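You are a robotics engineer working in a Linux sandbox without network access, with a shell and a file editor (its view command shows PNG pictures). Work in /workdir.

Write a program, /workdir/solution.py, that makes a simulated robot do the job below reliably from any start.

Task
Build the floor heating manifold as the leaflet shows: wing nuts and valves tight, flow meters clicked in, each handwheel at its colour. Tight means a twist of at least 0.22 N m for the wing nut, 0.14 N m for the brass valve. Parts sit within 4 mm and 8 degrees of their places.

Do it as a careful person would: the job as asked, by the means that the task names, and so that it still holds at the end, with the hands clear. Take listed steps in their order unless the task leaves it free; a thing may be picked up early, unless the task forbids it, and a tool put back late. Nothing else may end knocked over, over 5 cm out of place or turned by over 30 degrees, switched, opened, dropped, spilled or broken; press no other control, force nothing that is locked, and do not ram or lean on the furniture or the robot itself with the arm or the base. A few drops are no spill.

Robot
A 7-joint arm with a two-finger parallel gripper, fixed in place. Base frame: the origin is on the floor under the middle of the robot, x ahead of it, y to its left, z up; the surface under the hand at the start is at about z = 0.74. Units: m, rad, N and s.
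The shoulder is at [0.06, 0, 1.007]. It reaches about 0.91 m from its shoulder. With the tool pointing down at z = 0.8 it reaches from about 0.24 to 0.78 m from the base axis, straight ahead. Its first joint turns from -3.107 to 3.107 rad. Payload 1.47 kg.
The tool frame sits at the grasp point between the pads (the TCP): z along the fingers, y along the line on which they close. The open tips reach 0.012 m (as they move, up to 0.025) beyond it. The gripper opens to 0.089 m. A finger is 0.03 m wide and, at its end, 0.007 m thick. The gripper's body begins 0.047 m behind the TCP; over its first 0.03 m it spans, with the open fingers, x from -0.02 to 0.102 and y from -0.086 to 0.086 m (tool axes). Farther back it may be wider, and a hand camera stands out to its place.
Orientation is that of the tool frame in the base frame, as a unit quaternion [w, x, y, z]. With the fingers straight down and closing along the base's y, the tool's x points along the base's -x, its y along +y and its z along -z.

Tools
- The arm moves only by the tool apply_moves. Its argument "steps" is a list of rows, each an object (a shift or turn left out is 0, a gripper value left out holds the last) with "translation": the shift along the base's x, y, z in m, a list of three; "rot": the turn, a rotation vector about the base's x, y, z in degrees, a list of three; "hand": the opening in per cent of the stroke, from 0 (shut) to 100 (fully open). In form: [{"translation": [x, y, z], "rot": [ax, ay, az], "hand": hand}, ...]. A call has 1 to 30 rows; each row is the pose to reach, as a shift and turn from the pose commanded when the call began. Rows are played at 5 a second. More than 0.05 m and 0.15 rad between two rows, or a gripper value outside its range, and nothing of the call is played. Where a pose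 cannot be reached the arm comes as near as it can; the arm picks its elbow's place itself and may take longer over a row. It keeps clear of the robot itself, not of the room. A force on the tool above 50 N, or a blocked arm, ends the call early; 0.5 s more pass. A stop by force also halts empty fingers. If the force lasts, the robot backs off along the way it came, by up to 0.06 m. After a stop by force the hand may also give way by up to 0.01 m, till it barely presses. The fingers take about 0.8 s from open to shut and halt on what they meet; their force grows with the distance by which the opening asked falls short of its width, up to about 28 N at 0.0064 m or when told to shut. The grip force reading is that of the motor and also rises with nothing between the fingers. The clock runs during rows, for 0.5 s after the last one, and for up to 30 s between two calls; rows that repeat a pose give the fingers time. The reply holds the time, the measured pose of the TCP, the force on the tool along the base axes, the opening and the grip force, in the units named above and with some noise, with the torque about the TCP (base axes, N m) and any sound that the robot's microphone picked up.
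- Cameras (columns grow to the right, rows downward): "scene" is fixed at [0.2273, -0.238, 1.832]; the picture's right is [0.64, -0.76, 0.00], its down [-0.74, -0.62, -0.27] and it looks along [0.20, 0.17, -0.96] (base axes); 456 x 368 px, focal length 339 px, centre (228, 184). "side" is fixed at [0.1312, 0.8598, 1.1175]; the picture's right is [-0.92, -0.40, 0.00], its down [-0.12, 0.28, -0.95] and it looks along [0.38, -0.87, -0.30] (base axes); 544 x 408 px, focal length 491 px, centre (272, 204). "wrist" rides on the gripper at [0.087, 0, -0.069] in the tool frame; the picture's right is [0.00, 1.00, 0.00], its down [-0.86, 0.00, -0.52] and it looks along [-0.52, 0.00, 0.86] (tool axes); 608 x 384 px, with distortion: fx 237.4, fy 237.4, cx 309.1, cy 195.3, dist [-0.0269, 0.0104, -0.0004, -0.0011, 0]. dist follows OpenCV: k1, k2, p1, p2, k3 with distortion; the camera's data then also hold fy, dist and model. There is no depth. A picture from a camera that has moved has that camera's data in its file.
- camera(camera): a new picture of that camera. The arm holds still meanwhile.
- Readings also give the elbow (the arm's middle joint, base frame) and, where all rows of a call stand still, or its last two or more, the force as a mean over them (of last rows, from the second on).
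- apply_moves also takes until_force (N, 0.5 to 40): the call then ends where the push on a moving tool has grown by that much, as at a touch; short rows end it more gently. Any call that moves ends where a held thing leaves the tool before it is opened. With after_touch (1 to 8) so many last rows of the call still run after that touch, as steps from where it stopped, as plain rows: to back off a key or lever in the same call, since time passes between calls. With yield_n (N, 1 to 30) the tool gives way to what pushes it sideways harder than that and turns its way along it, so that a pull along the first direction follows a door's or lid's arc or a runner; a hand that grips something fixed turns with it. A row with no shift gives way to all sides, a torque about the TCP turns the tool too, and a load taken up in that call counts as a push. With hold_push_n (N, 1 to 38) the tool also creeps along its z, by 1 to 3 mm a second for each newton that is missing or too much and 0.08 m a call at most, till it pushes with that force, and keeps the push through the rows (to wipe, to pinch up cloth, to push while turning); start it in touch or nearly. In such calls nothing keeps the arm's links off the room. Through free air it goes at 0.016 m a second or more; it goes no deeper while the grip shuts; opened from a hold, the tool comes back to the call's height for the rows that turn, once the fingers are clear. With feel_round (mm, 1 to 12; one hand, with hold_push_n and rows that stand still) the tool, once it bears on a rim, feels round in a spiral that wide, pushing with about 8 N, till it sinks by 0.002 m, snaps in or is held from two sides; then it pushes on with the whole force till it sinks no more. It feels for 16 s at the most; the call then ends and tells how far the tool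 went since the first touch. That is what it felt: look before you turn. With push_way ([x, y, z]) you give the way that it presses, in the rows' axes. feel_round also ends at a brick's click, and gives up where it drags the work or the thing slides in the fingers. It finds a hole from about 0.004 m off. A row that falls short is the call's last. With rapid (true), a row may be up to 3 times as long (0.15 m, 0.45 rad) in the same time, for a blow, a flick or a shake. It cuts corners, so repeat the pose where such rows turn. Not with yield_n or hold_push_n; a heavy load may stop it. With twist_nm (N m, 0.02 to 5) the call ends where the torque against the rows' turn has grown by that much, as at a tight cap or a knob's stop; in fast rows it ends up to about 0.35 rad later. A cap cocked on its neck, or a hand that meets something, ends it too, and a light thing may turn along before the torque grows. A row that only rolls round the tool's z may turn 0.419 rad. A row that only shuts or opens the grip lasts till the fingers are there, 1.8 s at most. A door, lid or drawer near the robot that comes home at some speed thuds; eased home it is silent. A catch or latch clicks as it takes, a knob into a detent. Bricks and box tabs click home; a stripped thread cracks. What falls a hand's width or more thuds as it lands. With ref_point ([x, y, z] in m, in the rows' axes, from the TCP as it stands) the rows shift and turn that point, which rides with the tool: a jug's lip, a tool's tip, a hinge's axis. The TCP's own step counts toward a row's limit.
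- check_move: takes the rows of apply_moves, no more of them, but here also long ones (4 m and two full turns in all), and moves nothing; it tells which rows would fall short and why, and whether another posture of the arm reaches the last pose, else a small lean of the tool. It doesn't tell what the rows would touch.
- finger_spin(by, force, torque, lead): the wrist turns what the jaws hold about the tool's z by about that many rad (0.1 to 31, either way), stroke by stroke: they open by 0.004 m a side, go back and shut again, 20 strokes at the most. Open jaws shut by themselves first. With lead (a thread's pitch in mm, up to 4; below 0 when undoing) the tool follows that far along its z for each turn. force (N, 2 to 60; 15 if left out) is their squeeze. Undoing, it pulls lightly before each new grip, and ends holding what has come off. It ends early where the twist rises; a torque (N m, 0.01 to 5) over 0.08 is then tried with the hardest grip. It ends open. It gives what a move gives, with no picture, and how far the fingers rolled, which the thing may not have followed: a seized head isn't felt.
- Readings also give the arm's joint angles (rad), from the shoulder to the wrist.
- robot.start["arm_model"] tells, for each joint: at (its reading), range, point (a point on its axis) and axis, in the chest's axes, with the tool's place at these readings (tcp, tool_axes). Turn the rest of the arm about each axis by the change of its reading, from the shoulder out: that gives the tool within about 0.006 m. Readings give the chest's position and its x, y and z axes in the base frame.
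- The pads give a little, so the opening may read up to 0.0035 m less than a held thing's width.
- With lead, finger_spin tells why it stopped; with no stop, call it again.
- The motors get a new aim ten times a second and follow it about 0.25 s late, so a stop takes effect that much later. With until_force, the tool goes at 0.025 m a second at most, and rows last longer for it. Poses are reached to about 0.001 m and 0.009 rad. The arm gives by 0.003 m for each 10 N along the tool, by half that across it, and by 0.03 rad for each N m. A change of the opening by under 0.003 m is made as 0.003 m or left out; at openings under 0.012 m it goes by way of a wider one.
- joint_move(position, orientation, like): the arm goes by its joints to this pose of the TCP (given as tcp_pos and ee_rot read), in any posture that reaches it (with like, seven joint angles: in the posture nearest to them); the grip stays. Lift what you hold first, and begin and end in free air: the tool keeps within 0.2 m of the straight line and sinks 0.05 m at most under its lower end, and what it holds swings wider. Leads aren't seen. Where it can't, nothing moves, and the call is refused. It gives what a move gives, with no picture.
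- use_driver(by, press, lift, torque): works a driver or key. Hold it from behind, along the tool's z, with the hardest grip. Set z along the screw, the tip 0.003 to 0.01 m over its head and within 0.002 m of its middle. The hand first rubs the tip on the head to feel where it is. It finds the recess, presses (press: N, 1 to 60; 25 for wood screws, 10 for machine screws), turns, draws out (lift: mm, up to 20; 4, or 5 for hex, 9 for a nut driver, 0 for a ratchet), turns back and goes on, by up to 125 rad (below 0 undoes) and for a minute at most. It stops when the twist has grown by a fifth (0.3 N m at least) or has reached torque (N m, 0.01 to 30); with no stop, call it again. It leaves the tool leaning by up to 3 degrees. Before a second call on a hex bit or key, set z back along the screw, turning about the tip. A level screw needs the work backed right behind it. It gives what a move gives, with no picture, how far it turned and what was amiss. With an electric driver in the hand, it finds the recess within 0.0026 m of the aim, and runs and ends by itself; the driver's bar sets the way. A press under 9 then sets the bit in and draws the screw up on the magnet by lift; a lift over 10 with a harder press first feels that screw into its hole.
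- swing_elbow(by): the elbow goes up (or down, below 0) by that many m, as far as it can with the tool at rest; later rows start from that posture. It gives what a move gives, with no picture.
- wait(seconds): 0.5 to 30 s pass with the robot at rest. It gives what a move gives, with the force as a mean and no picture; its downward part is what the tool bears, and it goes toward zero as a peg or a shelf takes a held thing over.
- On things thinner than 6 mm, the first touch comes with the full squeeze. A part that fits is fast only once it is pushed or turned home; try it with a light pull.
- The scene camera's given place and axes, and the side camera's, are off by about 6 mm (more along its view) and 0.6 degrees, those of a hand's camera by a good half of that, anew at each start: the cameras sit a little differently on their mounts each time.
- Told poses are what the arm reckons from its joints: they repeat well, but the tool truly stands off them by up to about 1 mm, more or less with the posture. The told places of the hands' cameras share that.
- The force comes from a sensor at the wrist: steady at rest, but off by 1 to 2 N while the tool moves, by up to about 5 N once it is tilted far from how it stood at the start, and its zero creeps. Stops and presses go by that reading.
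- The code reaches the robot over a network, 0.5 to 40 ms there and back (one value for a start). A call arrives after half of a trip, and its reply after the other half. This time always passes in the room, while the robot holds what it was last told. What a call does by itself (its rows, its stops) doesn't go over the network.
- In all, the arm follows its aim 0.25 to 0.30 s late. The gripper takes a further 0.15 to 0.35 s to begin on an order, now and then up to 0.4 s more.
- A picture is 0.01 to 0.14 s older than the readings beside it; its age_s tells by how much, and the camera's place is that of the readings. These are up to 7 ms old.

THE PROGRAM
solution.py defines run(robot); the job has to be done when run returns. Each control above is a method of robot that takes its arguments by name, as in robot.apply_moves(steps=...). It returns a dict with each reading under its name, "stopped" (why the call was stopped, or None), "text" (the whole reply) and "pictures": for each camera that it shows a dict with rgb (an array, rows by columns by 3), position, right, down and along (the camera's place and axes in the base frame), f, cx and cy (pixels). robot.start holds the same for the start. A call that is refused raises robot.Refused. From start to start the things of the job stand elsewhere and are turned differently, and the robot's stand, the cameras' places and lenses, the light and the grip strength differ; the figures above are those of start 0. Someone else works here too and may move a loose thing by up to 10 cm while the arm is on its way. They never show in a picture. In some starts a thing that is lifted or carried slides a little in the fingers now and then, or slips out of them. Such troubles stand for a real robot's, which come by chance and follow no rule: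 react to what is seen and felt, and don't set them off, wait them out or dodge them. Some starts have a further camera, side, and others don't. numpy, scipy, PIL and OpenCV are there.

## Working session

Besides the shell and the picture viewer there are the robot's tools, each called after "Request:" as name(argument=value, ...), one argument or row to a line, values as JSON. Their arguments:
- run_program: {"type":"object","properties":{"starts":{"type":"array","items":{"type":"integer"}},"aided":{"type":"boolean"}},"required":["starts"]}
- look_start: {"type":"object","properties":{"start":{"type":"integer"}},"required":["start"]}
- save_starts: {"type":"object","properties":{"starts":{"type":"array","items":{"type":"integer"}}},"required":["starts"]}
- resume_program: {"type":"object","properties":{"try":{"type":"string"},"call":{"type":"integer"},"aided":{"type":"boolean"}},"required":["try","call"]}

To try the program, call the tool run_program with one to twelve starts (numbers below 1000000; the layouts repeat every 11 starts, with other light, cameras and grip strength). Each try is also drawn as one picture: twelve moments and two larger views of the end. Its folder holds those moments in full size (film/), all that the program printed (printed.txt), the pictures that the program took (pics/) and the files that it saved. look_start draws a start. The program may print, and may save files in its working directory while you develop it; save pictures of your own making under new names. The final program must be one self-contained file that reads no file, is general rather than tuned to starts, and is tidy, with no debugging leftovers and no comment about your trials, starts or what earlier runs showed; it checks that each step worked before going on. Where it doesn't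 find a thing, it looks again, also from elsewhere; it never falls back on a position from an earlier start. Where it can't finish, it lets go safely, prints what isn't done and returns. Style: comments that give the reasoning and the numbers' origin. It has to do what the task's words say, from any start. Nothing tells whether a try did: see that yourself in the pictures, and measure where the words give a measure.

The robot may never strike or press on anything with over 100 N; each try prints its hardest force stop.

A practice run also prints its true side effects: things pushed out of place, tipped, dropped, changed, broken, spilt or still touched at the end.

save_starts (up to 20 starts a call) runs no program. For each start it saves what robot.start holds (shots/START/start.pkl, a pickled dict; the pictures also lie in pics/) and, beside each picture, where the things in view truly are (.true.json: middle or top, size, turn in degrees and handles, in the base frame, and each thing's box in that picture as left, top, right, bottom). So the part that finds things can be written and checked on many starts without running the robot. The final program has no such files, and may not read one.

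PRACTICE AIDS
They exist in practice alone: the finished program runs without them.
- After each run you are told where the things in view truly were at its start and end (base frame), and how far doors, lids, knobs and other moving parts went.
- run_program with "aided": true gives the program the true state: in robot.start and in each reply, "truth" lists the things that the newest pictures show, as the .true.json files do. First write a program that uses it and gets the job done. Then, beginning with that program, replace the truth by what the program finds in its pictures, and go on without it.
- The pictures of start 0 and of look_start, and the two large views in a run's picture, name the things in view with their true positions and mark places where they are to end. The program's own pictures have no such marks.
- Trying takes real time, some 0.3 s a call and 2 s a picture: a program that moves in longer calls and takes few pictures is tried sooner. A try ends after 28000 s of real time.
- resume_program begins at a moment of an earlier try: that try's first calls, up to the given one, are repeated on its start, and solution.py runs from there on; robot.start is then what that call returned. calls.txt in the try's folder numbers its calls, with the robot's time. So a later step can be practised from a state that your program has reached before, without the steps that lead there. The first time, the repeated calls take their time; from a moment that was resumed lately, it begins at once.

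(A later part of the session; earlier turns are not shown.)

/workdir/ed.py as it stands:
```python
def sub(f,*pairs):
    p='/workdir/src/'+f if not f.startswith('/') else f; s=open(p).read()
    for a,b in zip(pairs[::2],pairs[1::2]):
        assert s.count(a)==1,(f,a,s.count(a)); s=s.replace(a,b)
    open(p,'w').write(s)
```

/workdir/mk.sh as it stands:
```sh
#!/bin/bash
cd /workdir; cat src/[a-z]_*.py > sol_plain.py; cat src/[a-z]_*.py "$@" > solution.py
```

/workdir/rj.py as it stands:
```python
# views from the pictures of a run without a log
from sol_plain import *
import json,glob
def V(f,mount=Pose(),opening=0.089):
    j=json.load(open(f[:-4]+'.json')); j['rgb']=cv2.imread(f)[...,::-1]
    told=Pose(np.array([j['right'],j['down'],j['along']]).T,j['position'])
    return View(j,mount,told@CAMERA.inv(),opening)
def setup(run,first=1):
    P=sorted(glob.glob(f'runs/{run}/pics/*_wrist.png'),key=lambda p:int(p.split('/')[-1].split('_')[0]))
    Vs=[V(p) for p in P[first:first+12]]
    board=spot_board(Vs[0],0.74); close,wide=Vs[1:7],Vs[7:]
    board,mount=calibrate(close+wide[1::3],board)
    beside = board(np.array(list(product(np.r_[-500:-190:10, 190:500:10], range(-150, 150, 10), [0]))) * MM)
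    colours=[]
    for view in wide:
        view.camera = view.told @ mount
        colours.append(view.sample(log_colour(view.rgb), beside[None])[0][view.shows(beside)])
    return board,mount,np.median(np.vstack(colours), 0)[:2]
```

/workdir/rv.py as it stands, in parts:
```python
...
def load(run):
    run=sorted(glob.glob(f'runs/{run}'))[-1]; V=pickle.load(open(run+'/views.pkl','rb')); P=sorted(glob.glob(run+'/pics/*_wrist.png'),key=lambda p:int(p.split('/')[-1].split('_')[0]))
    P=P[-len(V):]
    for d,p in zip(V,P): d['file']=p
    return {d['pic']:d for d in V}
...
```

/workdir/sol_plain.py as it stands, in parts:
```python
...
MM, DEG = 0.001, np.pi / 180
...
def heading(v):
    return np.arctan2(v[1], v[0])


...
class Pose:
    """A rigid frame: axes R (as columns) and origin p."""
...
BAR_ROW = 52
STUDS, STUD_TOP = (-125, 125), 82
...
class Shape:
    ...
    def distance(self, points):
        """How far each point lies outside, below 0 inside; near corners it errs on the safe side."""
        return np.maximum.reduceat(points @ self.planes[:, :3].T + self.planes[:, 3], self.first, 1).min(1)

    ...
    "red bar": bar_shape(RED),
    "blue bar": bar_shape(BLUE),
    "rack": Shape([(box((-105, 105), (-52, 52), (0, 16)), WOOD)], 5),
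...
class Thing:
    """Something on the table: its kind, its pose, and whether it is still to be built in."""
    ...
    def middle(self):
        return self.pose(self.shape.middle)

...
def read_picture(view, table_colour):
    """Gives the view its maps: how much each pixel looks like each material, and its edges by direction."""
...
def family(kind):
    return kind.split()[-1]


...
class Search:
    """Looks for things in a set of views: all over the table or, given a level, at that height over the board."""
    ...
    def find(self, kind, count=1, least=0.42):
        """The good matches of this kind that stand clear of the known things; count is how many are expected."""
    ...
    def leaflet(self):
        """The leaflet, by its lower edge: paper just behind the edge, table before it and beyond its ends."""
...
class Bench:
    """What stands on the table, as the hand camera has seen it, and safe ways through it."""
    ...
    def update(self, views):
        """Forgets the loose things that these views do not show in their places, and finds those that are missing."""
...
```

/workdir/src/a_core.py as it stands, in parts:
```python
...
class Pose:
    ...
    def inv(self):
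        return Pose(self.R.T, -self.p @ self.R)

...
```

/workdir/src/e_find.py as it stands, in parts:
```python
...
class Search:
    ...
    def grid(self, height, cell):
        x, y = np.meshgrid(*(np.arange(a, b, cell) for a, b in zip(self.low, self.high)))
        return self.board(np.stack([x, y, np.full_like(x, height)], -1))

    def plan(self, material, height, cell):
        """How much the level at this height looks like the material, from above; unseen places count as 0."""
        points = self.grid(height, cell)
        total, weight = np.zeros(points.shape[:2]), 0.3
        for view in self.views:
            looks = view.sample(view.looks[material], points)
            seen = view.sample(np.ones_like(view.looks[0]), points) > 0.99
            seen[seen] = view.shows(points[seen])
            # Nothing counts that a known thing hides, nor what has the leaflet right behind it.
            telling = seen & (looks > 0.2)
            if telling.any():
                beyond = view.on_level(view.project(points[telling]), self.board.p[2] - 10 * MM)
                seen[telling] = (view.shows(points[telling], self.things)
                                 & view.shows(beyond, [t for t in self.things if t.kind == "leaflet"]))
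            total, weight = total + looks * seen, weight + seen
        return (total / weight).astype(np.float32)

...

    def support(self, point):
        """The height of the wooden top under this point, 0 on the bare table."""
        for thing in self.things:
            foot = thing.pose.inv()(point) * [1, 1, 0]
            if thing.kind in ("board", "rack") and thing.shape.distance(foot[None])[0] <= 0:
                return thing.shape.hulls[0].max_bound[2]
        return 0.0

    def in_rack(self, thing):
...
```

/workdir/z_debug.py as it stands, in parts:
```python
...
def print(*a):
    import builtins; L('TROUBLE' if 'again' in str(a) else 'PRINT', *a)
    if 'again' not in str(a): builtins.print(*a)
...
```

View /workdir/v/a.png

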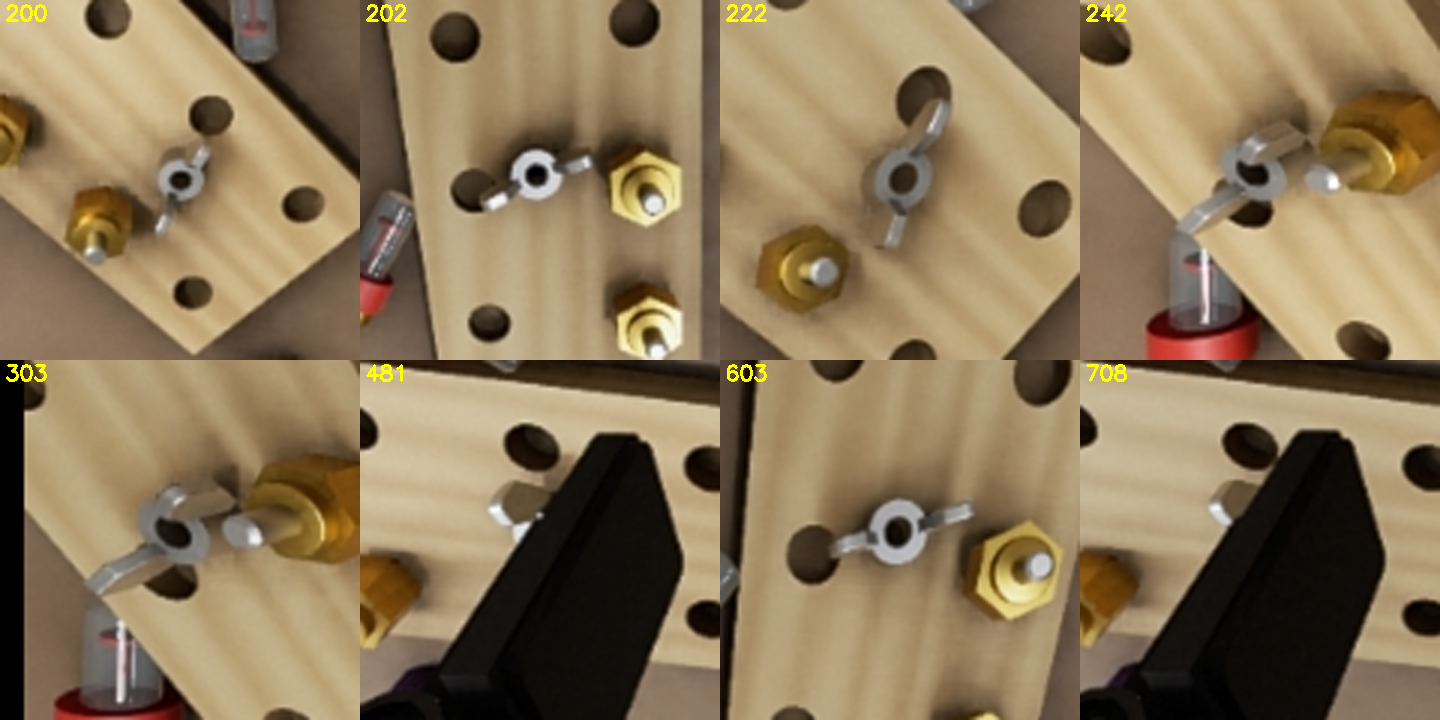

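```bash
cd /workdir; cat rv.py | head -60; cat src/f_arm.py; cat > /tmp/m3.py <<'E'
import sys; sys.path.insert(0,'/workdir')
from rj import *
import pickle
run='046_start219'
board,mount,colour=setup(run)
pickle.dump((board.R,board.p,mount.R,mount.p,colour),open('/tmp/s219.pkl','wb'))
P=sorted(glob.glob(f'runs/{run}/pics/*_wrist.png'),key=lambda p:int(p.split('/')[-1].split('_')[0]))
cams=[l.split() for l in open(f'runs/{run}/calls.txt') if 'camera' in l]
for p,c in zip(P[1:],cams):
    if int(c[0])>140:
        v=V(p); 
        at=v.camera.p+v.camera.R[:,2]*(0.74-v.camera.p[2])/v.camera.R[2,2]
        print(p.split('/')[-1][:-10],c[0],c[1],at[:2].round(2),round(v.camera.p[2],2),end=' | ')
E
OMP_NUM_THREADS=1 python /tmp/m3.py
```

```text
from sol_plain import *
import pickle,glob,sys
from dbg import stack,draw,crop
def load(run):
    run=sorted(glob.glob(f'runs/{run}'))[-1]; V=pickle.load(open(run+'/views.pkl','rb')); P=sorted(glob.glob(run+'/pics/*_wrist.png'),key=lambda p:int(p.split('/')[-1].split('_')[0]))
    P=P[-len(V):]
    for d,p in zip(V,P): d['file']=p
    return {d['pic']:d for d in V}
def view(d,read=True):
    v=View.__new__(View); v.rgb=cv2.imread(d['file'])[...,::-1].astype('f4'); v.camera=Pose(*d['camera']); v.tool=Pose(*d['tool']); v.opening=d['opening']; v.f=d['f']; v.centre=d['centre']; v.dist=d['dist']
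    T=[];h=None
    for k,R,p,l,held in d['things']:
        t=Thing(k,Pose(R,p),l); T.append(t)
        if held: h=t; t.pose=v.tool@Pose(*d['grasp'][:2]).inv()
    if read and d['colour'] is not None: read_picture(v,d['colour'])
    return v,T,h
if __name__=='__main__':
    D=load(sys.argv[1]); ims=[]; zoom=sys.argv[2]=='z'
    for n in sys.argv[3:]:
        v,T,h=view(D[int(n)],False)
        im=draw(v,[t for t in T if t.kind not in('leaflet',)],3 if zoom else 1 if len(sys.argv)>7 else 2)
        if zoom: im=im[450:1050,612:1212]
        im=np.ascontiguousarray(im); cv2.putText(im,n+' '+D[int(n)]['who'],(5,20),0,0.7,(0,0,255),2); ims.append(im)
    c=3 if zoom or len(ims)>4 else 2
    stack([ims[i:i+c] for i in range(0,len(ims),c)])


# ---------------------------------------------------------------- the arm

STROKE = 0.089


class Arm:
    """The robot's controls, and what its last reply told."""

    def __init__(self, robot):
        self.robot, self.kinematics = robot, Kinematics(robot.start)
        self.read(robot.start)

    def read(self, reply):
        self.pose, self.joints = tool_pose(reply), np.array(reply["joint angles"])
        self.opening, self.stopped, self.text = reply["opening"], reply["stopped"], reply["text"]
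        self.force, self.torque = np.array(reply["contact_force"]), np.array(reply["wrist_torque"])

    def step(self, shift=0 * Z, spin=0 * Z, pace=30 * MM, **guards):
        """A straight move in rows of at most pace, the last one twice to come to rest. Tells why it stopped, if so."""
        rolls = norm(shift) < MM and norm(np.cross(spin, self.pose.R[:, 2])) < 0.02 * norm(spin)
        count = int(np.ceil(max(1, norm(shift) / pace, norm(spin) / (0.4 if rolls else 0.14))))
        for done in range(0, count, 29):
            parts = np.arange(1, min(29, count - done) + 1) / count
            rows = [{"translation": (shift * k).tolist(), "rot": (spin * k / DEG).tolist()} for k in parts]
            self.read(self.robot.apply_moves(steps=rows + rows[-1:], **guards))
            if self.stopped:
                break
        return self.stopped

    def reach(self, target, within=3 * MM, **options):
        """Goes straight to the pose. The joints move in jerks of about 1 mm, so it may take another pass or two."""
        for _ in range(3):
            shift, spin = target.p - self.pose.p, turn_vector(target.R @ self.pose.R.T)
            if norm(shift) < within and norm(spin) < 0.012:
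                return
            if self.step(shift, spin, **options):
                raise Trouble(self.stopped)
        if norm(target.p - self.pose.p) > within + 1.5 * MM:
            raise Trouble("the arm falls short")

    def swing(self, path):
        """Follows a path of joint angles: in one go, or by rows where the robot finds no way of its own."""
        poses = [self.kinematics.forward(q)[0] for q in path]
        x, y, z, w = Rotation.from_matrix(poses[-1].R).as_quat()
        try:
            self.read(self.robot.joint_move(position=poses[-1].p.tolist(), orientation=[w, x, y, z],
                                            like=path[-1].tolist()))
        except self.robot.Refused:
            for pose in poses[2::2]:
                self.reach(pose, 10 * MM)
        if self.stopped:
            raise Trouble(self.stopped)

    def raise_elbow(self):
        """In straight moves the arm picks its elbow's place itself, and may get near the limit of its first joint."""
        if abs(self.joints[2]) > 0.15:
            self.read(self.robot.swing_elbow(by=0.1))

    def fingers(self, opening):
        self.read(self.robot.apply_moves(steps=[{"hand": 100 * min(1.0, opening / STROKE)}, {}]))


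class Obstacles:
    """The table's top and points on the surfaces of things, to measure clearances against."""

    def __init__(self, table, things=(), points=np.zeros((0, 3))):
        self.table, self.points = table, np.vstack([points] + [t.pose(t.shape.skin) for t in things])

    def distances(self, shape, pose, most):
        local = pose.inv()(self.points)
        near = ((local > shape.corners.min(0) - most) & (local < shape.corners.max(0) + most)).all(1)
        distances = np.full(len(local), most)
        distances[near] = shape.distance(local[near])
        return distances

    def around(self, shape, pose, within):
        return Obstacles(self.table, points=self.points[self.distances(shape, pose, within) < within])

    def gap(self, shape, pose, most=30 * MM):
        """The room between the shape at this pose and the things."""
        return self.distances(shape, pose, most).min(initial=most)

    def height(self, shape, pose):
        return pose(shape.corners)[:, 2].min() - self.table

    def arm_gap(self, joints):
        """The room round forearm and wrist, taken as 60 mm thick about the line through their joints."""
        line = np.vstack([np.linspace(joints[3], joints[5], 8), np.linspace(joints[5], joints[6], 3)])
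        return cdist(line, self.points[::10]).min(initial=line[:, 2].min() - self.table) - 60 * MM


def hand(opening):
    return hand_shape(round(opening / MM))
176 151 250.6 [0.74 0.05] 0.9 | 185 159 266.9 [ 0.69 -0.03] 0.89 | 190 163 271.7 [ 0.71 -0.05] 0.84 | 198 170 282.1 [0.62 0.22] 1.04 | 200 172 284.5 [0.62 0.22] 1.0 | 202 174 288.3 [0.62 0.22] 1.0 | 206 178 296.1 [0.48 0.1 ] 0.89 | 220 190 315.8 [0.51 0.09] 1.04 | 222 192 318.2 [0.51 0.09] 1.0 | 224 194 322.1 [0.51 0.09] 1.0 | 226 196 328.7 [0.11 0.63] 1.1 | 228 198 331.5 [0.26 0.31] 1.1 | 231 200 333.2 [0.47 0.1 ] 1.1 | 233 202 335.0 [0.63 0.18] 1.1 | 235 204 336.2 [0.53 0.38] 1.1 | 237 206 345.4 [0.47 0.1 ] 0.93 | 239 208 348.2 [0.47 0.1 ] 0.94 | 242 210 352.8 [0.47 0.11] 0.94 | 244 212 358.7 [0.48 0.08] 0.94 | 246 214 361.4 [0.49 0.08] 0.94 | 248 216 366.0 [0.49 0.09] 0.94 | 251 218 373.5 [0.11 0.63] 1.1 | 253 220 375.5 [0.26 0.31] 1.1 | 255 222 378.0 [0.47 0.1 ] 1.1 | 257 224 380.3 [0.63 0.18] 1.1 | 259 226 381.6 [0.54 0.38] 1.1 | 262 228 395.3 [0.16 0.44] 0.94 | 264 230 398.0 [0.16 0.44] 0.94 | 268 234 404.7 [0.15 0.44] 0.94 | 272 238 413.2 [0.57 0.38] 0.94 | 274 240 415.8 [0.58 0.38] 0.94 | 277 242 420.2 [0.57 0.39] 0.94 | 279 244 425.9 [0.38 0.21] 0.94 | 281 246 428.7 [0.39 0.21] 0.94 | 285 250 436.7 [0.39 0.22] 0.94 | 288 252 442.9 [0.11 0.63] 1.1 | 290 254 444.7 [0.26 0.32] 1.1 | 292 256 446.6 [0.47 0.1 ] 1.1 | 294 258 448.3 [0.63 0.18] 1.1 | 296 260 450.4 [0.54 0.38] 1.1 | 299 262 468.2 [0.45 0.12] 0.94 | 301 264 470.9 [0.45 0.12] 0.94 | 303 266 475.6 [0.45 0.13] 0.94 | 307 270 483.8 [0.47 0.09] 0.89 | 311 274 489.2 [0.45 0.07] 0.83 | 313 276 490.9 [0.46 0.08] 0.86 | 343 303 522.7 [0.74 0.05] 0.9 | 351 311 538.9 [ 0.69 -0.03] 0.89 | 355 315 543.9 [ 0.71 -0.05] 0.84 | 456 411 695.4 [0.26 0.49] 1.04 | 458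 413 697.8 [0.26 0.49] 1.0 | 460 415 701.7 [0.25 0.49] 1.0 | 462 417 705.8 [0.11 0.63] 1.1 | 464 419 707.8 [0.26 0.31] 1.1 | 466 421 709.5 [0.47 0.1 ] 1.1 | 468 423 711.1 [0.63 0.18] 1.1 | 470 425 713.2 [0.54 0.38] 1.1 | 473 427 724.0 [0.07 0.34] 0.94 | 475 429 726.7 [0.08 0.34] 0.94 | 477 431 731.4 [0.07 0.34] 0.94 | 479 433 737.8 [0.77 0.18] 0.94 | 481 435 740.3 [0.77 0.17] 0.94 | 483 437 743.0 [0.77 0.18] 0.94 | 485 439 749.9 [0.11 0.63] 1.1 | 487 441 751.8 [0.26 0.31] 1.1 | 489 443 753.6 [0.47 0.1 ] 1.1 | 491 445 755.3 [0.63 0.18] 1.1 | 493 447 757.4 [0.53 0.38] 1.1 | 498 451 778.8 [0.54 0.33] 1.04 | 500 453 781.2 [0.54 0.33] 1.0 | 502 455 785.1 [0.54 0.33] 1.0 | 504 457 791.0 [0.11 0.63] 1.1 | 506 459 793.0 [0.26 0.31] 1.1 | 508 461 794.7 [0.47 0.1 ] 1.1 | 510 463 796.5 [0.63 0.18] 1.1 | 512 465 797.8 [0.53 0.38] 1.1 | 518 470 817.6 [0.49 0.34] 1.04 | 520 472 820.0 [0.49 0.34] 1.0 | 522 474 823.9 [0.49 0.34] 1.0 | 526 478 844.7 [0.51 0.33] 1.04 | 528 480 847.1 [0.51 0.33] 1.0 | 530 482 851.0 [0.51 0.33] 1.0 | 532 484 857.1 [0.11 0.63] 1.1 | 534 486 859.2 [0.26 0.32] 1.1 | 537 488 860.9 [0.47 0.1 ] 1.1 | 539 490 863.3 [0.63 0.18] 1.1 | 541 492 864.6 [0.53 0.38] 1.1 | 546 497 880.1 [0.49 0.34] 1.04 | 548 499 882.5 [0.49 0.34] 1.0 | 550 501 886.4 [0.49 0.34] 1.0 | 555 505 906.5 [0.51 0.33] 1.04 | 557 507 908.8 [0.51 0.33] 1.0 | 559 509 912.7 [0.51 0.33] 1.0 | 561 511 918.7 [0.11 0.63] 1.1 | 563 513 920.7 [0.26 0.31] 1.1 | 565 515 922.6 [0.47 0.1 ] 1.1 | 567 517 924.4 [0.63 0.18] 1.1 | 569 519 925.7 [0.53 0.38] 1.1 | 571 521 937.6 [0.06 0.35] 0.94 | 573 523 940.3 [0.06 0.36] 0.94 | 575 525 945.0 [0.05 0.36] 0.93 | 577 527 952.6 [0.11 0.63] 1.1 | 580 529 954.5 [0.26 0.31] 1.1 | 582 531 957.0 [0.47 0.1 ] 1.1 | 584 533 958.6 [0.63 0.18] 1.1 | 586 535 960.7 [0.54 0.38] 1.1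 | 590 539 987.1 [0.54 0.32] 1.04 | 592 541 989.5 [0.54 0.32] 1.0 | 594 543 993.3 [0.54 0.33] 1.0 | 599 547 1012.1 [0.56 0.31] 1.04 | 601 549 1014.5 [0.56 0.31] 1.0 | 603 551 1018.4 [0.56 0.31] 1.0 | 605 553 1024.9 [0.11 0.63] 1.1 | 607 555 1026.9 [0.26 0.31] 1.1 | 609 557 1028.8 [0.47 0.1 ] 1.1 | 611 559 1030.5 [0.63 0.18] 1.1 | 613 561 1032.6 [0.53 0.38] 1.1 | 615 563 1044.2 [0.77 0.17] 0.94 | 617 565 1046.0 [0.77 0.17] 0.94 | 619 567 1048.6 [0.77 0.18] 0.94 | 621 569 1055.9 [0.06 0.35] 0.94 | 623 571 1058.6 [0.06 0.36] 0.94 | 626 573 1063.3 [0.05 0.36] 0.94 | 628 575 1071.3 [0.11 0.63] 1.1 | 630 577 1073.3 [0.26 0.31] 1.1 | 632 579 1075.1 [0.47 0.1 ] 1.1 | 634 581 1076.7 [0.63 0.18] 1.1 | 636 583 1078.0 [0.53 0.38] 1.1 | 639 586 1096.0 [0.16 0.44] 0.94 | 641 588 1098.7 [0.16 0.44] 0.94 | 645 592 1105.4 [0.15 0.44] 0.94 | 647 594 1112.4 [0.14 0.42] 0.94 | 649 596 1115.1 [0.14 0.42] 0.94 | 654 600 1123.1 [0.15 0.42] 0.94 | 656 602 1133.1 [0.11 0.63] 1.1 | 658 604 1135.0 [0.26 0.31] 1.1 | 660 606 1137.6 [0.47 0.1 ] 1.1 | 662 608 1140.0 [0.63 0.18] 1.1 | 664 610 1142.0 [0.54 0.38] 1.1 | 666 612 1162.4 [-0.06  0.67] 0.93 | 668 614 1165.8 [-0.06  0.67] 0.94 | 670 616 1167.5 [-0.06  0.67] 0.94 | 672 618 1173.6 [0.38 0.21] 0.94 | 674 620 1176.4 [0.39 0.21] 0.94 | 679 624 1184.4 [0.39 0.22] 0.94 | 684 629 1195.7 [0.39 0.22] 1.04 | 686 631 1198.1 [0.39 0.22] 1.0 | 688 633 1202.0 [0.39 0.22] 1.0 | 690 635 1207.7 [0.11 0.63] 1.1 | 692 637 1209.7 [0.26 0.31] 1.1 | 694 639 1211.5 [0.47 0.1 ] 1.1 | 696 641 1213.0 [0.63 0.18] 1.1 | 698 643 1214.3 [0.53 0.38] 1.1 | 700 645 1226.3 [0.1  0.31] 0.94 | 702 647 1229.1 [0.1  0.31] 0.94 | 704 649 1233.9 [0.09 0.31] 0.94 | 706 651 1240.7 [0.76 0.18] 0.94 | 708 653 1243.2 [0.77 0.18] 0.94 | 711 655 1245.9 [0.77 0.18] 0.94 | 713 657 1253.0 [0.11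 0.63] 1.1 | 715 659 1255.0 [0.26 0.31] 1.1 | 717 661 1256.8 [0.47 0.1 ] 1.1 | 719 663 1258.4 [0.63 0.18] 1.1 | 721 665 1259.7 [0.54 0.38] 1.1 | 725 669 1280.4 [0.54 0.32] 1.04 | 727 671 1282.7 [0.54 0.32] 1.0 | 729 673 1286.6 [0.54 0.33] 1.0 | 733 677 1307.2 [0.56 0.31] 1.04 | 735 679 1309.6 [0.56 0.31] 1.0 | 738 681 1313.5 [0.56 0.31] 1.0 | 740 683 1319.9 [0.11 0.63] 1.1 | 742 685 1321.9 [0.26 0.32] 1.1 | 744 687 1323.7 [0.47 0.1 ] 1.1 | 746 689 1325.4 [0.63 0.18] 1.1 | 748 691 1327.5 [0.54 0.38] 1.1 | 
```

```bash
cd /workdir; cat > /tmp/m4.py <<'E'
import sys; sys.path.insert(0,'/workdir')
from rj import *
import pickle
run='046_start219'
bR,bp,mR,mp,colour=pickle.load(open('/tmp/s219.pkl','rb')); board=Pose(bR,bp); mount=Pose(mR,mp)
def W(*ns): return [read_picture(V(f'runs/{run}/pics/{n:03d}_wrist.png',mount),colour) for n in ns]
P=sorted(glob.glob(f'runs/{run}/pics/*_wrist.png'),key=lambda p:int(p.split('/')[-1].split('_')[0]))
wide=[read_picture(V(p,mount),colour) for p in P[8:13]]
class FA: pass
b=Bench.__new__(Bench); b.board=board; b.table=board.p[2]; b.failures=[]; b.held=None
b.things=[Thing("board",board,False)]
b.things+=Search(wide,board,b.things[:1]).leaflet()
b.update(wide)
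for t in b.things: print(t.kind,t.middle.round(3),round(t.pose.R[2,2],2),round(t.score,2))
pickle.dump([(t.kind,t.pose.R,t.pose.p,t.loose) for t in b.things],open('/tmp/t219.pkl','wb'))
b.things=[t for t in b.things if family(t.kind) not in('bar','strap','nut')]
b.things+=[Thing(k, board @ Pose(p=(0, y * MM, 0.051)), False) for k, y in (("red bar", BAR_ROW), ("blue bar", -BAR_ROW))]
b.things+=[Thing('strap', board @ Pose(p=(x*MM, 0, 0.068)), False) for x in STUDS]
for ns in ((198,200,202),(456,458,460,462,464,466,468,470),(599,601,603,605,607,609,611,613)):
    f=Search(W(*ns),board,b.things).find('nut',1,0.3)
    print(ns)
    for t in f: print('   ',t.middle.round(3),round(t.pose.R[2,2],2),round(t.score,2))
E
OMP_NUM_THREADS=1 python /tmp/m4.py
```

```text
board [0.337 0.392 0.782] 1.0 0.0
leaflet [0.621 0.657 0.884] 1.0 0.0
rack [0.605 0.211 0.749] 1.0 1.09
red bar [0.062 0.702 0.763] 1.0 0.68
blue bar [0.17  0.549 0.763] 1.0 0.79
strap [0.304 0.173 0.748] 1.0 1.12
strap [0.17  0.343 0.748] 1.0 1.06
yellow wheel [0.498 0.046 0.752] 1.0 1.02
green wheel [0.434 0.221 0.752] 1.0 0.99
orange wheel [ 0.591 -0.045  0.752] 1.0 0.96
purple wheel [0.516 0.158 0.752] 1.0 1.01
meter [0.767 0.157 0.753] -0.16 0.79
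meter [0.656 0.265 0.753] -0.16 0.77
meter [0.762 0.252 0.753] -0.16 0.76
meter [0.562 0.402 0.753] -0.16 0.75
valve [0.525 0.245 0.769] 1.0 0.69
valve [0.678 0.076 0.752] 0.0 0.67
valve [0.564 0.208 0.769] 1.0 0.63
valve [0.603 0.171 0.769] 1.0 0.62
nut [0.474 0.109 0.749] 0.0 0.93
nut [0.406 0.081 0.749] 0.0 0.9
(198, 200, 202)
    [0.474 0.109 0.749] 0.0 0.98
    [0.485 0.097 0.751] 1.0 0.58
    [ 0.472 -0.068  0.749] 0.0 0.43
(456, 458, 460, 462, 464, 466, 468, 470)
    [0.71  0.425 0.749] 0.0 0.44
    [0.065 0.338 0.751] 1.0 0.34
(599, 601, 603, 605, 607, 609, 611, 613)
    [0.704 0.421 0.749] 0.0 0.52
```

```bash
cd /workdir; grep -n "support(" src/*.py; grep -n "BOARD_TOP *[,=]" src/a_core.py src/b_view.py | head; cat > /tmp/e1.py <<'E'
import sys; sys.path.insert(0,'/workdir')
from ed import sub
sub('e_find.py','''        """How much the level at this height looks like the material, from above; unseen places count as 0."""
        points = self.grid(height, cell)
''','''        """How much the level at this height looks like the material, from above; unseen places count as 0.

        A part may also have come to rest on the board or the rack, so its level steps up there."""
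        points = self.grid(height, cell)
        if height and not self.level:
            points[..., 2] += self.support(points)
''','''    def support(self, point):
        """The height of the wooden top under this point, 0 on the bare table."""
        for thing in self.things:
            foot = thing.pose.inv()(point) * [1, 1, 0]
            if thing.kind in ("board", "rack") and thing.shape.distance(foot[None])[0] <= 0:
                return thing.shape.hulls[0].max_bound[2]
        return 0.0
''','''    def support(self, points):
        """The height of the wooden top under each point, 0 on the bare table."""
        heights = np.zeros(points.shape[:-1])
        for thing in (t for t in self.things if t.kind in ("board", "rack")):
            slab, feet = thing.shape.hulls[0], thing.pose.inv()(points)
            heights[((feet > slab.min_bound) & (feet < slab.max_bound))[..., :2].all(-1)] = slab.max_bound[2]
        return heights
''')
E
python /tmp/e1.py; ./mk.sh; OMP_NUM_THREADS=1 python /tmp/m4.py | tail -22
```

```text
src/e_find.py:122:                thing.pose = pose if self.level else pose.shifted(Z * self.support(thing.middle))
src/e_find.py:146:        middle = np.r_[spot[:2], self.board.p[2] + self.support(spot) + 12 * MM]
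src/e_find.py:186:    def support(self, point):
src/b_view.py:68:BOARD_TOP = 12
meter [0.767 0.157 0.753] -0.16 0.79
meter [0.656 0.265 0.753] -0.16 0.77
meter [0.762 0.252 0.753] -0.16 0.76
meter [0.562 0.402 0.753] -0.16 0.75
valve [0.525 0.245 0.769] 1.0 0.69
valve [0.678 0.076 0.752] 0.0 0.67
valve [0.564 0.208 0.769] 1.0 0.63
valve [0.603 0.171 0.769] 1.0 0.62
nut [0.474 0.109 0.749] 0.0 0.93
nut [0.406 0.081 0.749] 0.0 0.9
(198, 200, 202)
    [0.474 0.109 0.749] 0.0 0.98
    [0.634 0.193 0.767] 1.0 0.7
    [0.485 0.097 0.751] 1.0 0.58
    [ 0.472 -0.068  0.749] 0.0 0.43
(456, 458, 460, 462, 464, 466, 468, 470)
    [0.634 0.192 0.767] 1.0 0.65
    [0.71  0.425 0.749] 0.0 0.44
    [0.065 0.338 0.751] 1.0 0.34
(599, 601, 603, 605, 607, 609, 611, 613)
    [0.634 0.192 0.767] 1.0 0.69
    [0.704 0.421 0.749] 0.0 0.52
```

```bash
cd /workdir; cat runs/046_start214/printed.txt | cut -c1-150 | head -12; grep -n "camera" runs/046_start214/calls.txt | awk '{printf "%s ", $1" "$2}' | cut -c1-1500; echo; ls runs/046_start214/pics | grep png | sort -n | head -50 | tr '\n' ' '
```

```text
nut: it is not where it was; looking again
nut: it is not in the fingers as it should be; looking again
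purple wheel: it does not sit on its valve; looking again
purple wheel: it does not sit on its valve; looking again
purple wheel: it does not sit on its valve; looking again
purple wheel: it does not sit on its valve; looking again
purple wheel: it does not sit on its valve; looking again
purple wheel: it does not sit on its valve; looking again
purple wheel: it does not sit on its valve; looking again
purple wheel: it does not sit on its valve; looking again
purple wheel: it does not sit on its valve; looking again
purple wheel: it does not sit on its valve; looking again
2:2 3.7 4:4 4.7 6:6 6.5 8:8 8.8 10:10 10.9 12:12 16.0 14:14 18.2 16:16 21.8 18:18 23.5 20:20 25.0 22:22 26.7 24:24 27.9 28:28 62.5 34:34 69.6 44:44 87.5 49:49 95.3 53:53 100.5 64:64 117.7 69:69 124.8 73:73 130.1 124:124 210.0 131:131 221.9 163:163 270.8 167:167 275.6 172:172 282.4 183:183 298.9 187:187 303.9 191:191 308.5 193:193 310.9 195:195 314.8 199:199 322.4 203:203 328.2 205:205 329.9 209:209 337.4 217:217 349.2 222:222 355.5 224:224 357.2 228:228 365.0 236:236 380.8 241:241 386.9 317:317 524.5 332:332 546.2 334:334 548.6 336:336 552.5 347:347 576.0 349:349 578.4 351:351 582.4 364:364 608.4 366:366 610.8 368:368 614.8 372:372 625.3 381:381 638.4 383:383 640.0 387:387 648.3 395:395 661.6 404:404 672.2 406:406 673.9 410:410 680.3 418:418 694.3 422:422 698.8 509:509 836.3 511:511 838.8 513:513 841.2 515:515 843.6 518:518 848.2 524:524 855.2 532:532 865.5 541:541 890.7 545:545 903.4 547:547 905.0 551:551 913.2 558:558 925.6 562:562 930.4 568:568 938.5 578:578 959.5 583:583 966.3 585:585 968.0 589:589 974.6 597:597 989.5 602:602 996.3 604:604 998.0 608:608 1008.4 616:616 1024.3 620:620 1029.8 622:622 1031.5 626:626 1039.2 633:633 1051.6 638:638 1057.5 644:644 1067.1 660:660 1100.7 662:662 1104.5 664:664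 1111.2 668:668 1121.8 674:674 1129.4 676:676 1131.1 698:698 1158.8 706:706 1172.8 710:710 1178.9 712:712 1180.7 716:716 1192.8 724:724 1208.2 728:728 1213.7 730:730 1215.4 734:734 1224.8 741:741 1237.2 745:745 1241.9 751:751 1250.1 759:759 1266.3 761:761 1268.8 763:763 1271.3

000_scene.png 000_side.png 000_wrist.png 002_wrist.png 004_wrist.png 007_wrist.png 009_wrist.png 011_wrist.png 014_wrist.png 016_wrist.png 019_wrist.png 021_wrist.png 023_wrist.png 025_wrist.png 028_wrist.png 033_wrist.png 040_wrist.png 053_wrist.png 060_wrist.png 065_wrist.png 078_wrist.png 084_wrist.png 089_wrist.png 148_wrist.png 156_wrist.png 192_wrist.png 196_wrist.png 202_wrist.png 214_wrist.png 218_wrist.png 222_wrist.png 224_wrist.png 227_wrist.png 231_wrist.png 235_wrist.png 237_wrist.png 242_wrist.png 251_wrist.png 256_wrist.png 258_wrist.png 262_wrist.png 271_wrist.png 276_wrist.png 358_wrist.png 374_wrist.png 376_wrist.png 378_wrist.png 390_wrist.png 392_wrist.png 394_wrist.png 
```

```bash
cd /workdir; cat > /tmp/m5.py <<'E'
import sys; sys.path.insert(0,'/workdir')
from rj import *
import pickle
from dbg import draw
run='046_start214'
board,mount,colour=setup(run)
pickle.dump((board.R,board.p,mount.R,mount.p,colour),open('/tmp/s214.pkl','wb'))
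print(board.p, heading(board.R[:,0])/DEG)
P=sorted(glob.glob(f'runs/{run}/pics/*_wrist.png'),key=lambda p:int(p.split('/')[-1].split('_')[0]))
cams=[l.split() for l in open(f'runs/{run}/calls.txt') if 'camera' in l]
for p,c in zip(P[1:],cams):
    if 25<int(c[0])<600:
        v=V(p); 
        at=v.camera.p+v.camera.R[:,2]*(0.79-v.camera.p[2])/v.camera.R[2,2]
        print(p.split('/')[-1][:-10],c[0],board.inv()(at)[:2].round(2),round(v.camera.p[2],2),end=' | ')
E
OMP_NUM_THREADS=1 python /tmp/m5.py; sed -n 50,125p runs/046_start214/calls.txt | awk '{printf "%s %s %s | ", $1,$2,substr($4,1,3)}'
```

```text
[0.45043894 0.43629432 0.74053146] -45.21839516278296
033 28 [-0.38  0.13] 0.93 | 040 34 [-0.38  0.16] 0.88 | 053 44 [-0.01  0.05] 0.97 | 060 49 [-0.27  0.06] 0.91 | 065 53 [-0.27  0.1 ] 0.85 | 078 64 [-0.   -0.05] 0.94 | 084 69 [ 0.16 -0.16] 0.9 | 089 73 [ 0.2  -0.16] 0.84 | 148 124 [-0.33 -0.05] 0.89 | 156 131 [-0.4  -0.09] 0.84 | 192 163 [-0.13 -0.01] 0.95 | 196 167 [-0.2  -0.13] 0.9 | 202 172 [-0.2  -0.07] 0.84 | 214 183 [ 0.12 -0.01] 0.95 | 218 187 [ 0.37 -0.18] 0.89 | 222 191 [ 0.35 -0.2 ] 1.04 | 224 193 [ 0.34 -0.18] 1.0 | 227 195 [ 0.36 -0.21] 1.0 | 231 199 [ 0.31 -0.15] 0.88 | 235 203 [ 0.34 -0.16] 0.83 | 237 205 [ 0.32 -0.16] 0.85 | 242 209 [-0.33 -0.06] 0.86 | 251 217 [-0.32 -0.06] 0.89 | 256 222 [-0.35 -0.07] 0.83 | 258 224 [-0.34 -0.06] 0.86 | 262 228 [ 0.51 -0.04] 0.9 | 271 236 [ 0.55 -0.08] 0.89 | 276 241 [ 0.57 -0.05] 0.84 | 358 317 [ 0.4  -0.14] 0.89 | 374 332 [ 0.41 -0.17] 1.04 | 376 334 [ 0.4  -0.15] 1.0 | 378 336 [ 0.42 -0.17] 1.0 | 390 347 [ 0.37 -0.2 ] 1.04 | 392 349 [ 0.36 -0.19] 1.0 | 394 351 [ 0.38 -0.21] 1.0 | 408 364 [ 0.35 -0.23] 1.04 | 410 366 [ 0.34 -0.22] 1.0 | 412 368 [ 0.37 -0.24] 1.0 | 416 372 [ 0.35 -0.2 ] 0.89 | 426 381 [ 0.42 -0.2 ]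 0.83 | 428 383 [ 0.4 -0.2] 0.85 | 432 387 [0.54 0.  ] 0.9 | 441 395 [ 0.55 -0.03] 0.92 | 450 404 [0.55 0.01] 0.86 | 452 406 [0.55 0.  ] 0.89 | 456 410 [-0.3  -0.05] 0.89 | 464 418 [-0.29 -0.01] 0.89 | 469 422 [-0.3   0.02] 0.84 | 559 509 [-0.05  0.05] 0.99 | 561 511 [-0.05  0.05] 0.98 | 563 513 [0.05 0.05] 0.99 | 565 515 [0.05 0.05] 0.98 | 568 518 [0.29 0.09] 0.93 | 574 524 [0.31 0.12] 0.87 | 583 532 [-0.08  0.04] 0.95 | 592 541 [0.35 0.09] 0.92 | 596 545 [0.37 0.11] 0.87 | 598 547 [0.37 0.11] 0.9 | 603 551 [-0.3  -0.05] 0.89 | 610 558 [-0.28 -0.03] 0.92 | 614 562 [-0.3   0.01] 0.86 | 620 568 [-0.02  0.04] 0.95 | 631 578 [0.37 0.15] 0.93 | 636 583 [0.37 0.18] 0.87 | 638 585 [0.37 0.18] 0.9 | 642 589 [-0.32 -0.06] 0.9 | 650 597 [-0.35 -0.07] 0.84 | 50 96.8 app | 51 98.9 app | 52 100.5 app | 53 100.5 cam | 54 102.4 app | 55 104.1 app | 56 106.2 joi | 57 108.0 app | 58 109.0 app | 59 109.9 app | 60 113.0 app | 61 114.5 app | 62 115.8 app | 63 117.6 app | 64 117.7 cam | 65 119.4 app | 66 120.4 app | 67 122.4 joi | 68 124.8 app | 69 124.8 cam | 70 126.3 app | 71 128.5 app | 72 130.1 app | 73 130.1 cam | 74 131.9 app | 75 133.4 app | 76 135.4 joi | 77 136.6 app | 78 137.6 app | 79 138.6 app | 80 139.5 app | 81 141.7 app | 82 143.3 app | 83 144.9 app | 84 145.9 app | 85 146.8 app | 86 149.0 app | 87 150.8 app | 88 152.2 app | 89 153.2 app | 90 155.3 app | 91 157.1 app | 92 158.5 app | 93 159.5 app | 94 161.7 app | 95 163.4 app | 96 164.8 app | 97 165.7 app | 98 166.7 app | 99 167.7 app | 100 169.8 app | 101 171.5 app | 102 172.9 app | 103 173.9 app | 104 174.8 app | 105 175.8 app | 106 177.9 app | 107 179.6 app | 108 181.2 app | 109 182.2 app | 110 184.4 app | 111 186.3 app | 112 187.7 app | 113 189.2 app | 114 190.5 app | 115 193.3 joi | 116 195.3 app | 117 199.1 app | 118 200.7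 app | 119 202.4 app | 120 203.5 app | 121 204.6 app | 122 208.8 joi | 123 210.0 app | 124 210.0 cam | 125 211.7 app | 
```

```bash
cd /workdir; cat > /tmp/m6.py <<'E'
import sys; sys.path.insert(0,'/workdir')
from rj import *
run='046_start214'
ims=[cv2.imread(f'runs/{run}/pics/{n:03d}_wrist.png') for n in (53,65,78,214,563,565)]
cv2.imwrite('v/a.png',cv2.resize(np.vstack([np.hstack(ims[i:i+2]) for i in (0,2,4)]),None,fx=1.25,fy=1.25,interpolation=cv2.INTER_CUBIC))
E
OMP_NUM_THREADS=1 python /tmp/m6.py
```

```text
(no output)
```

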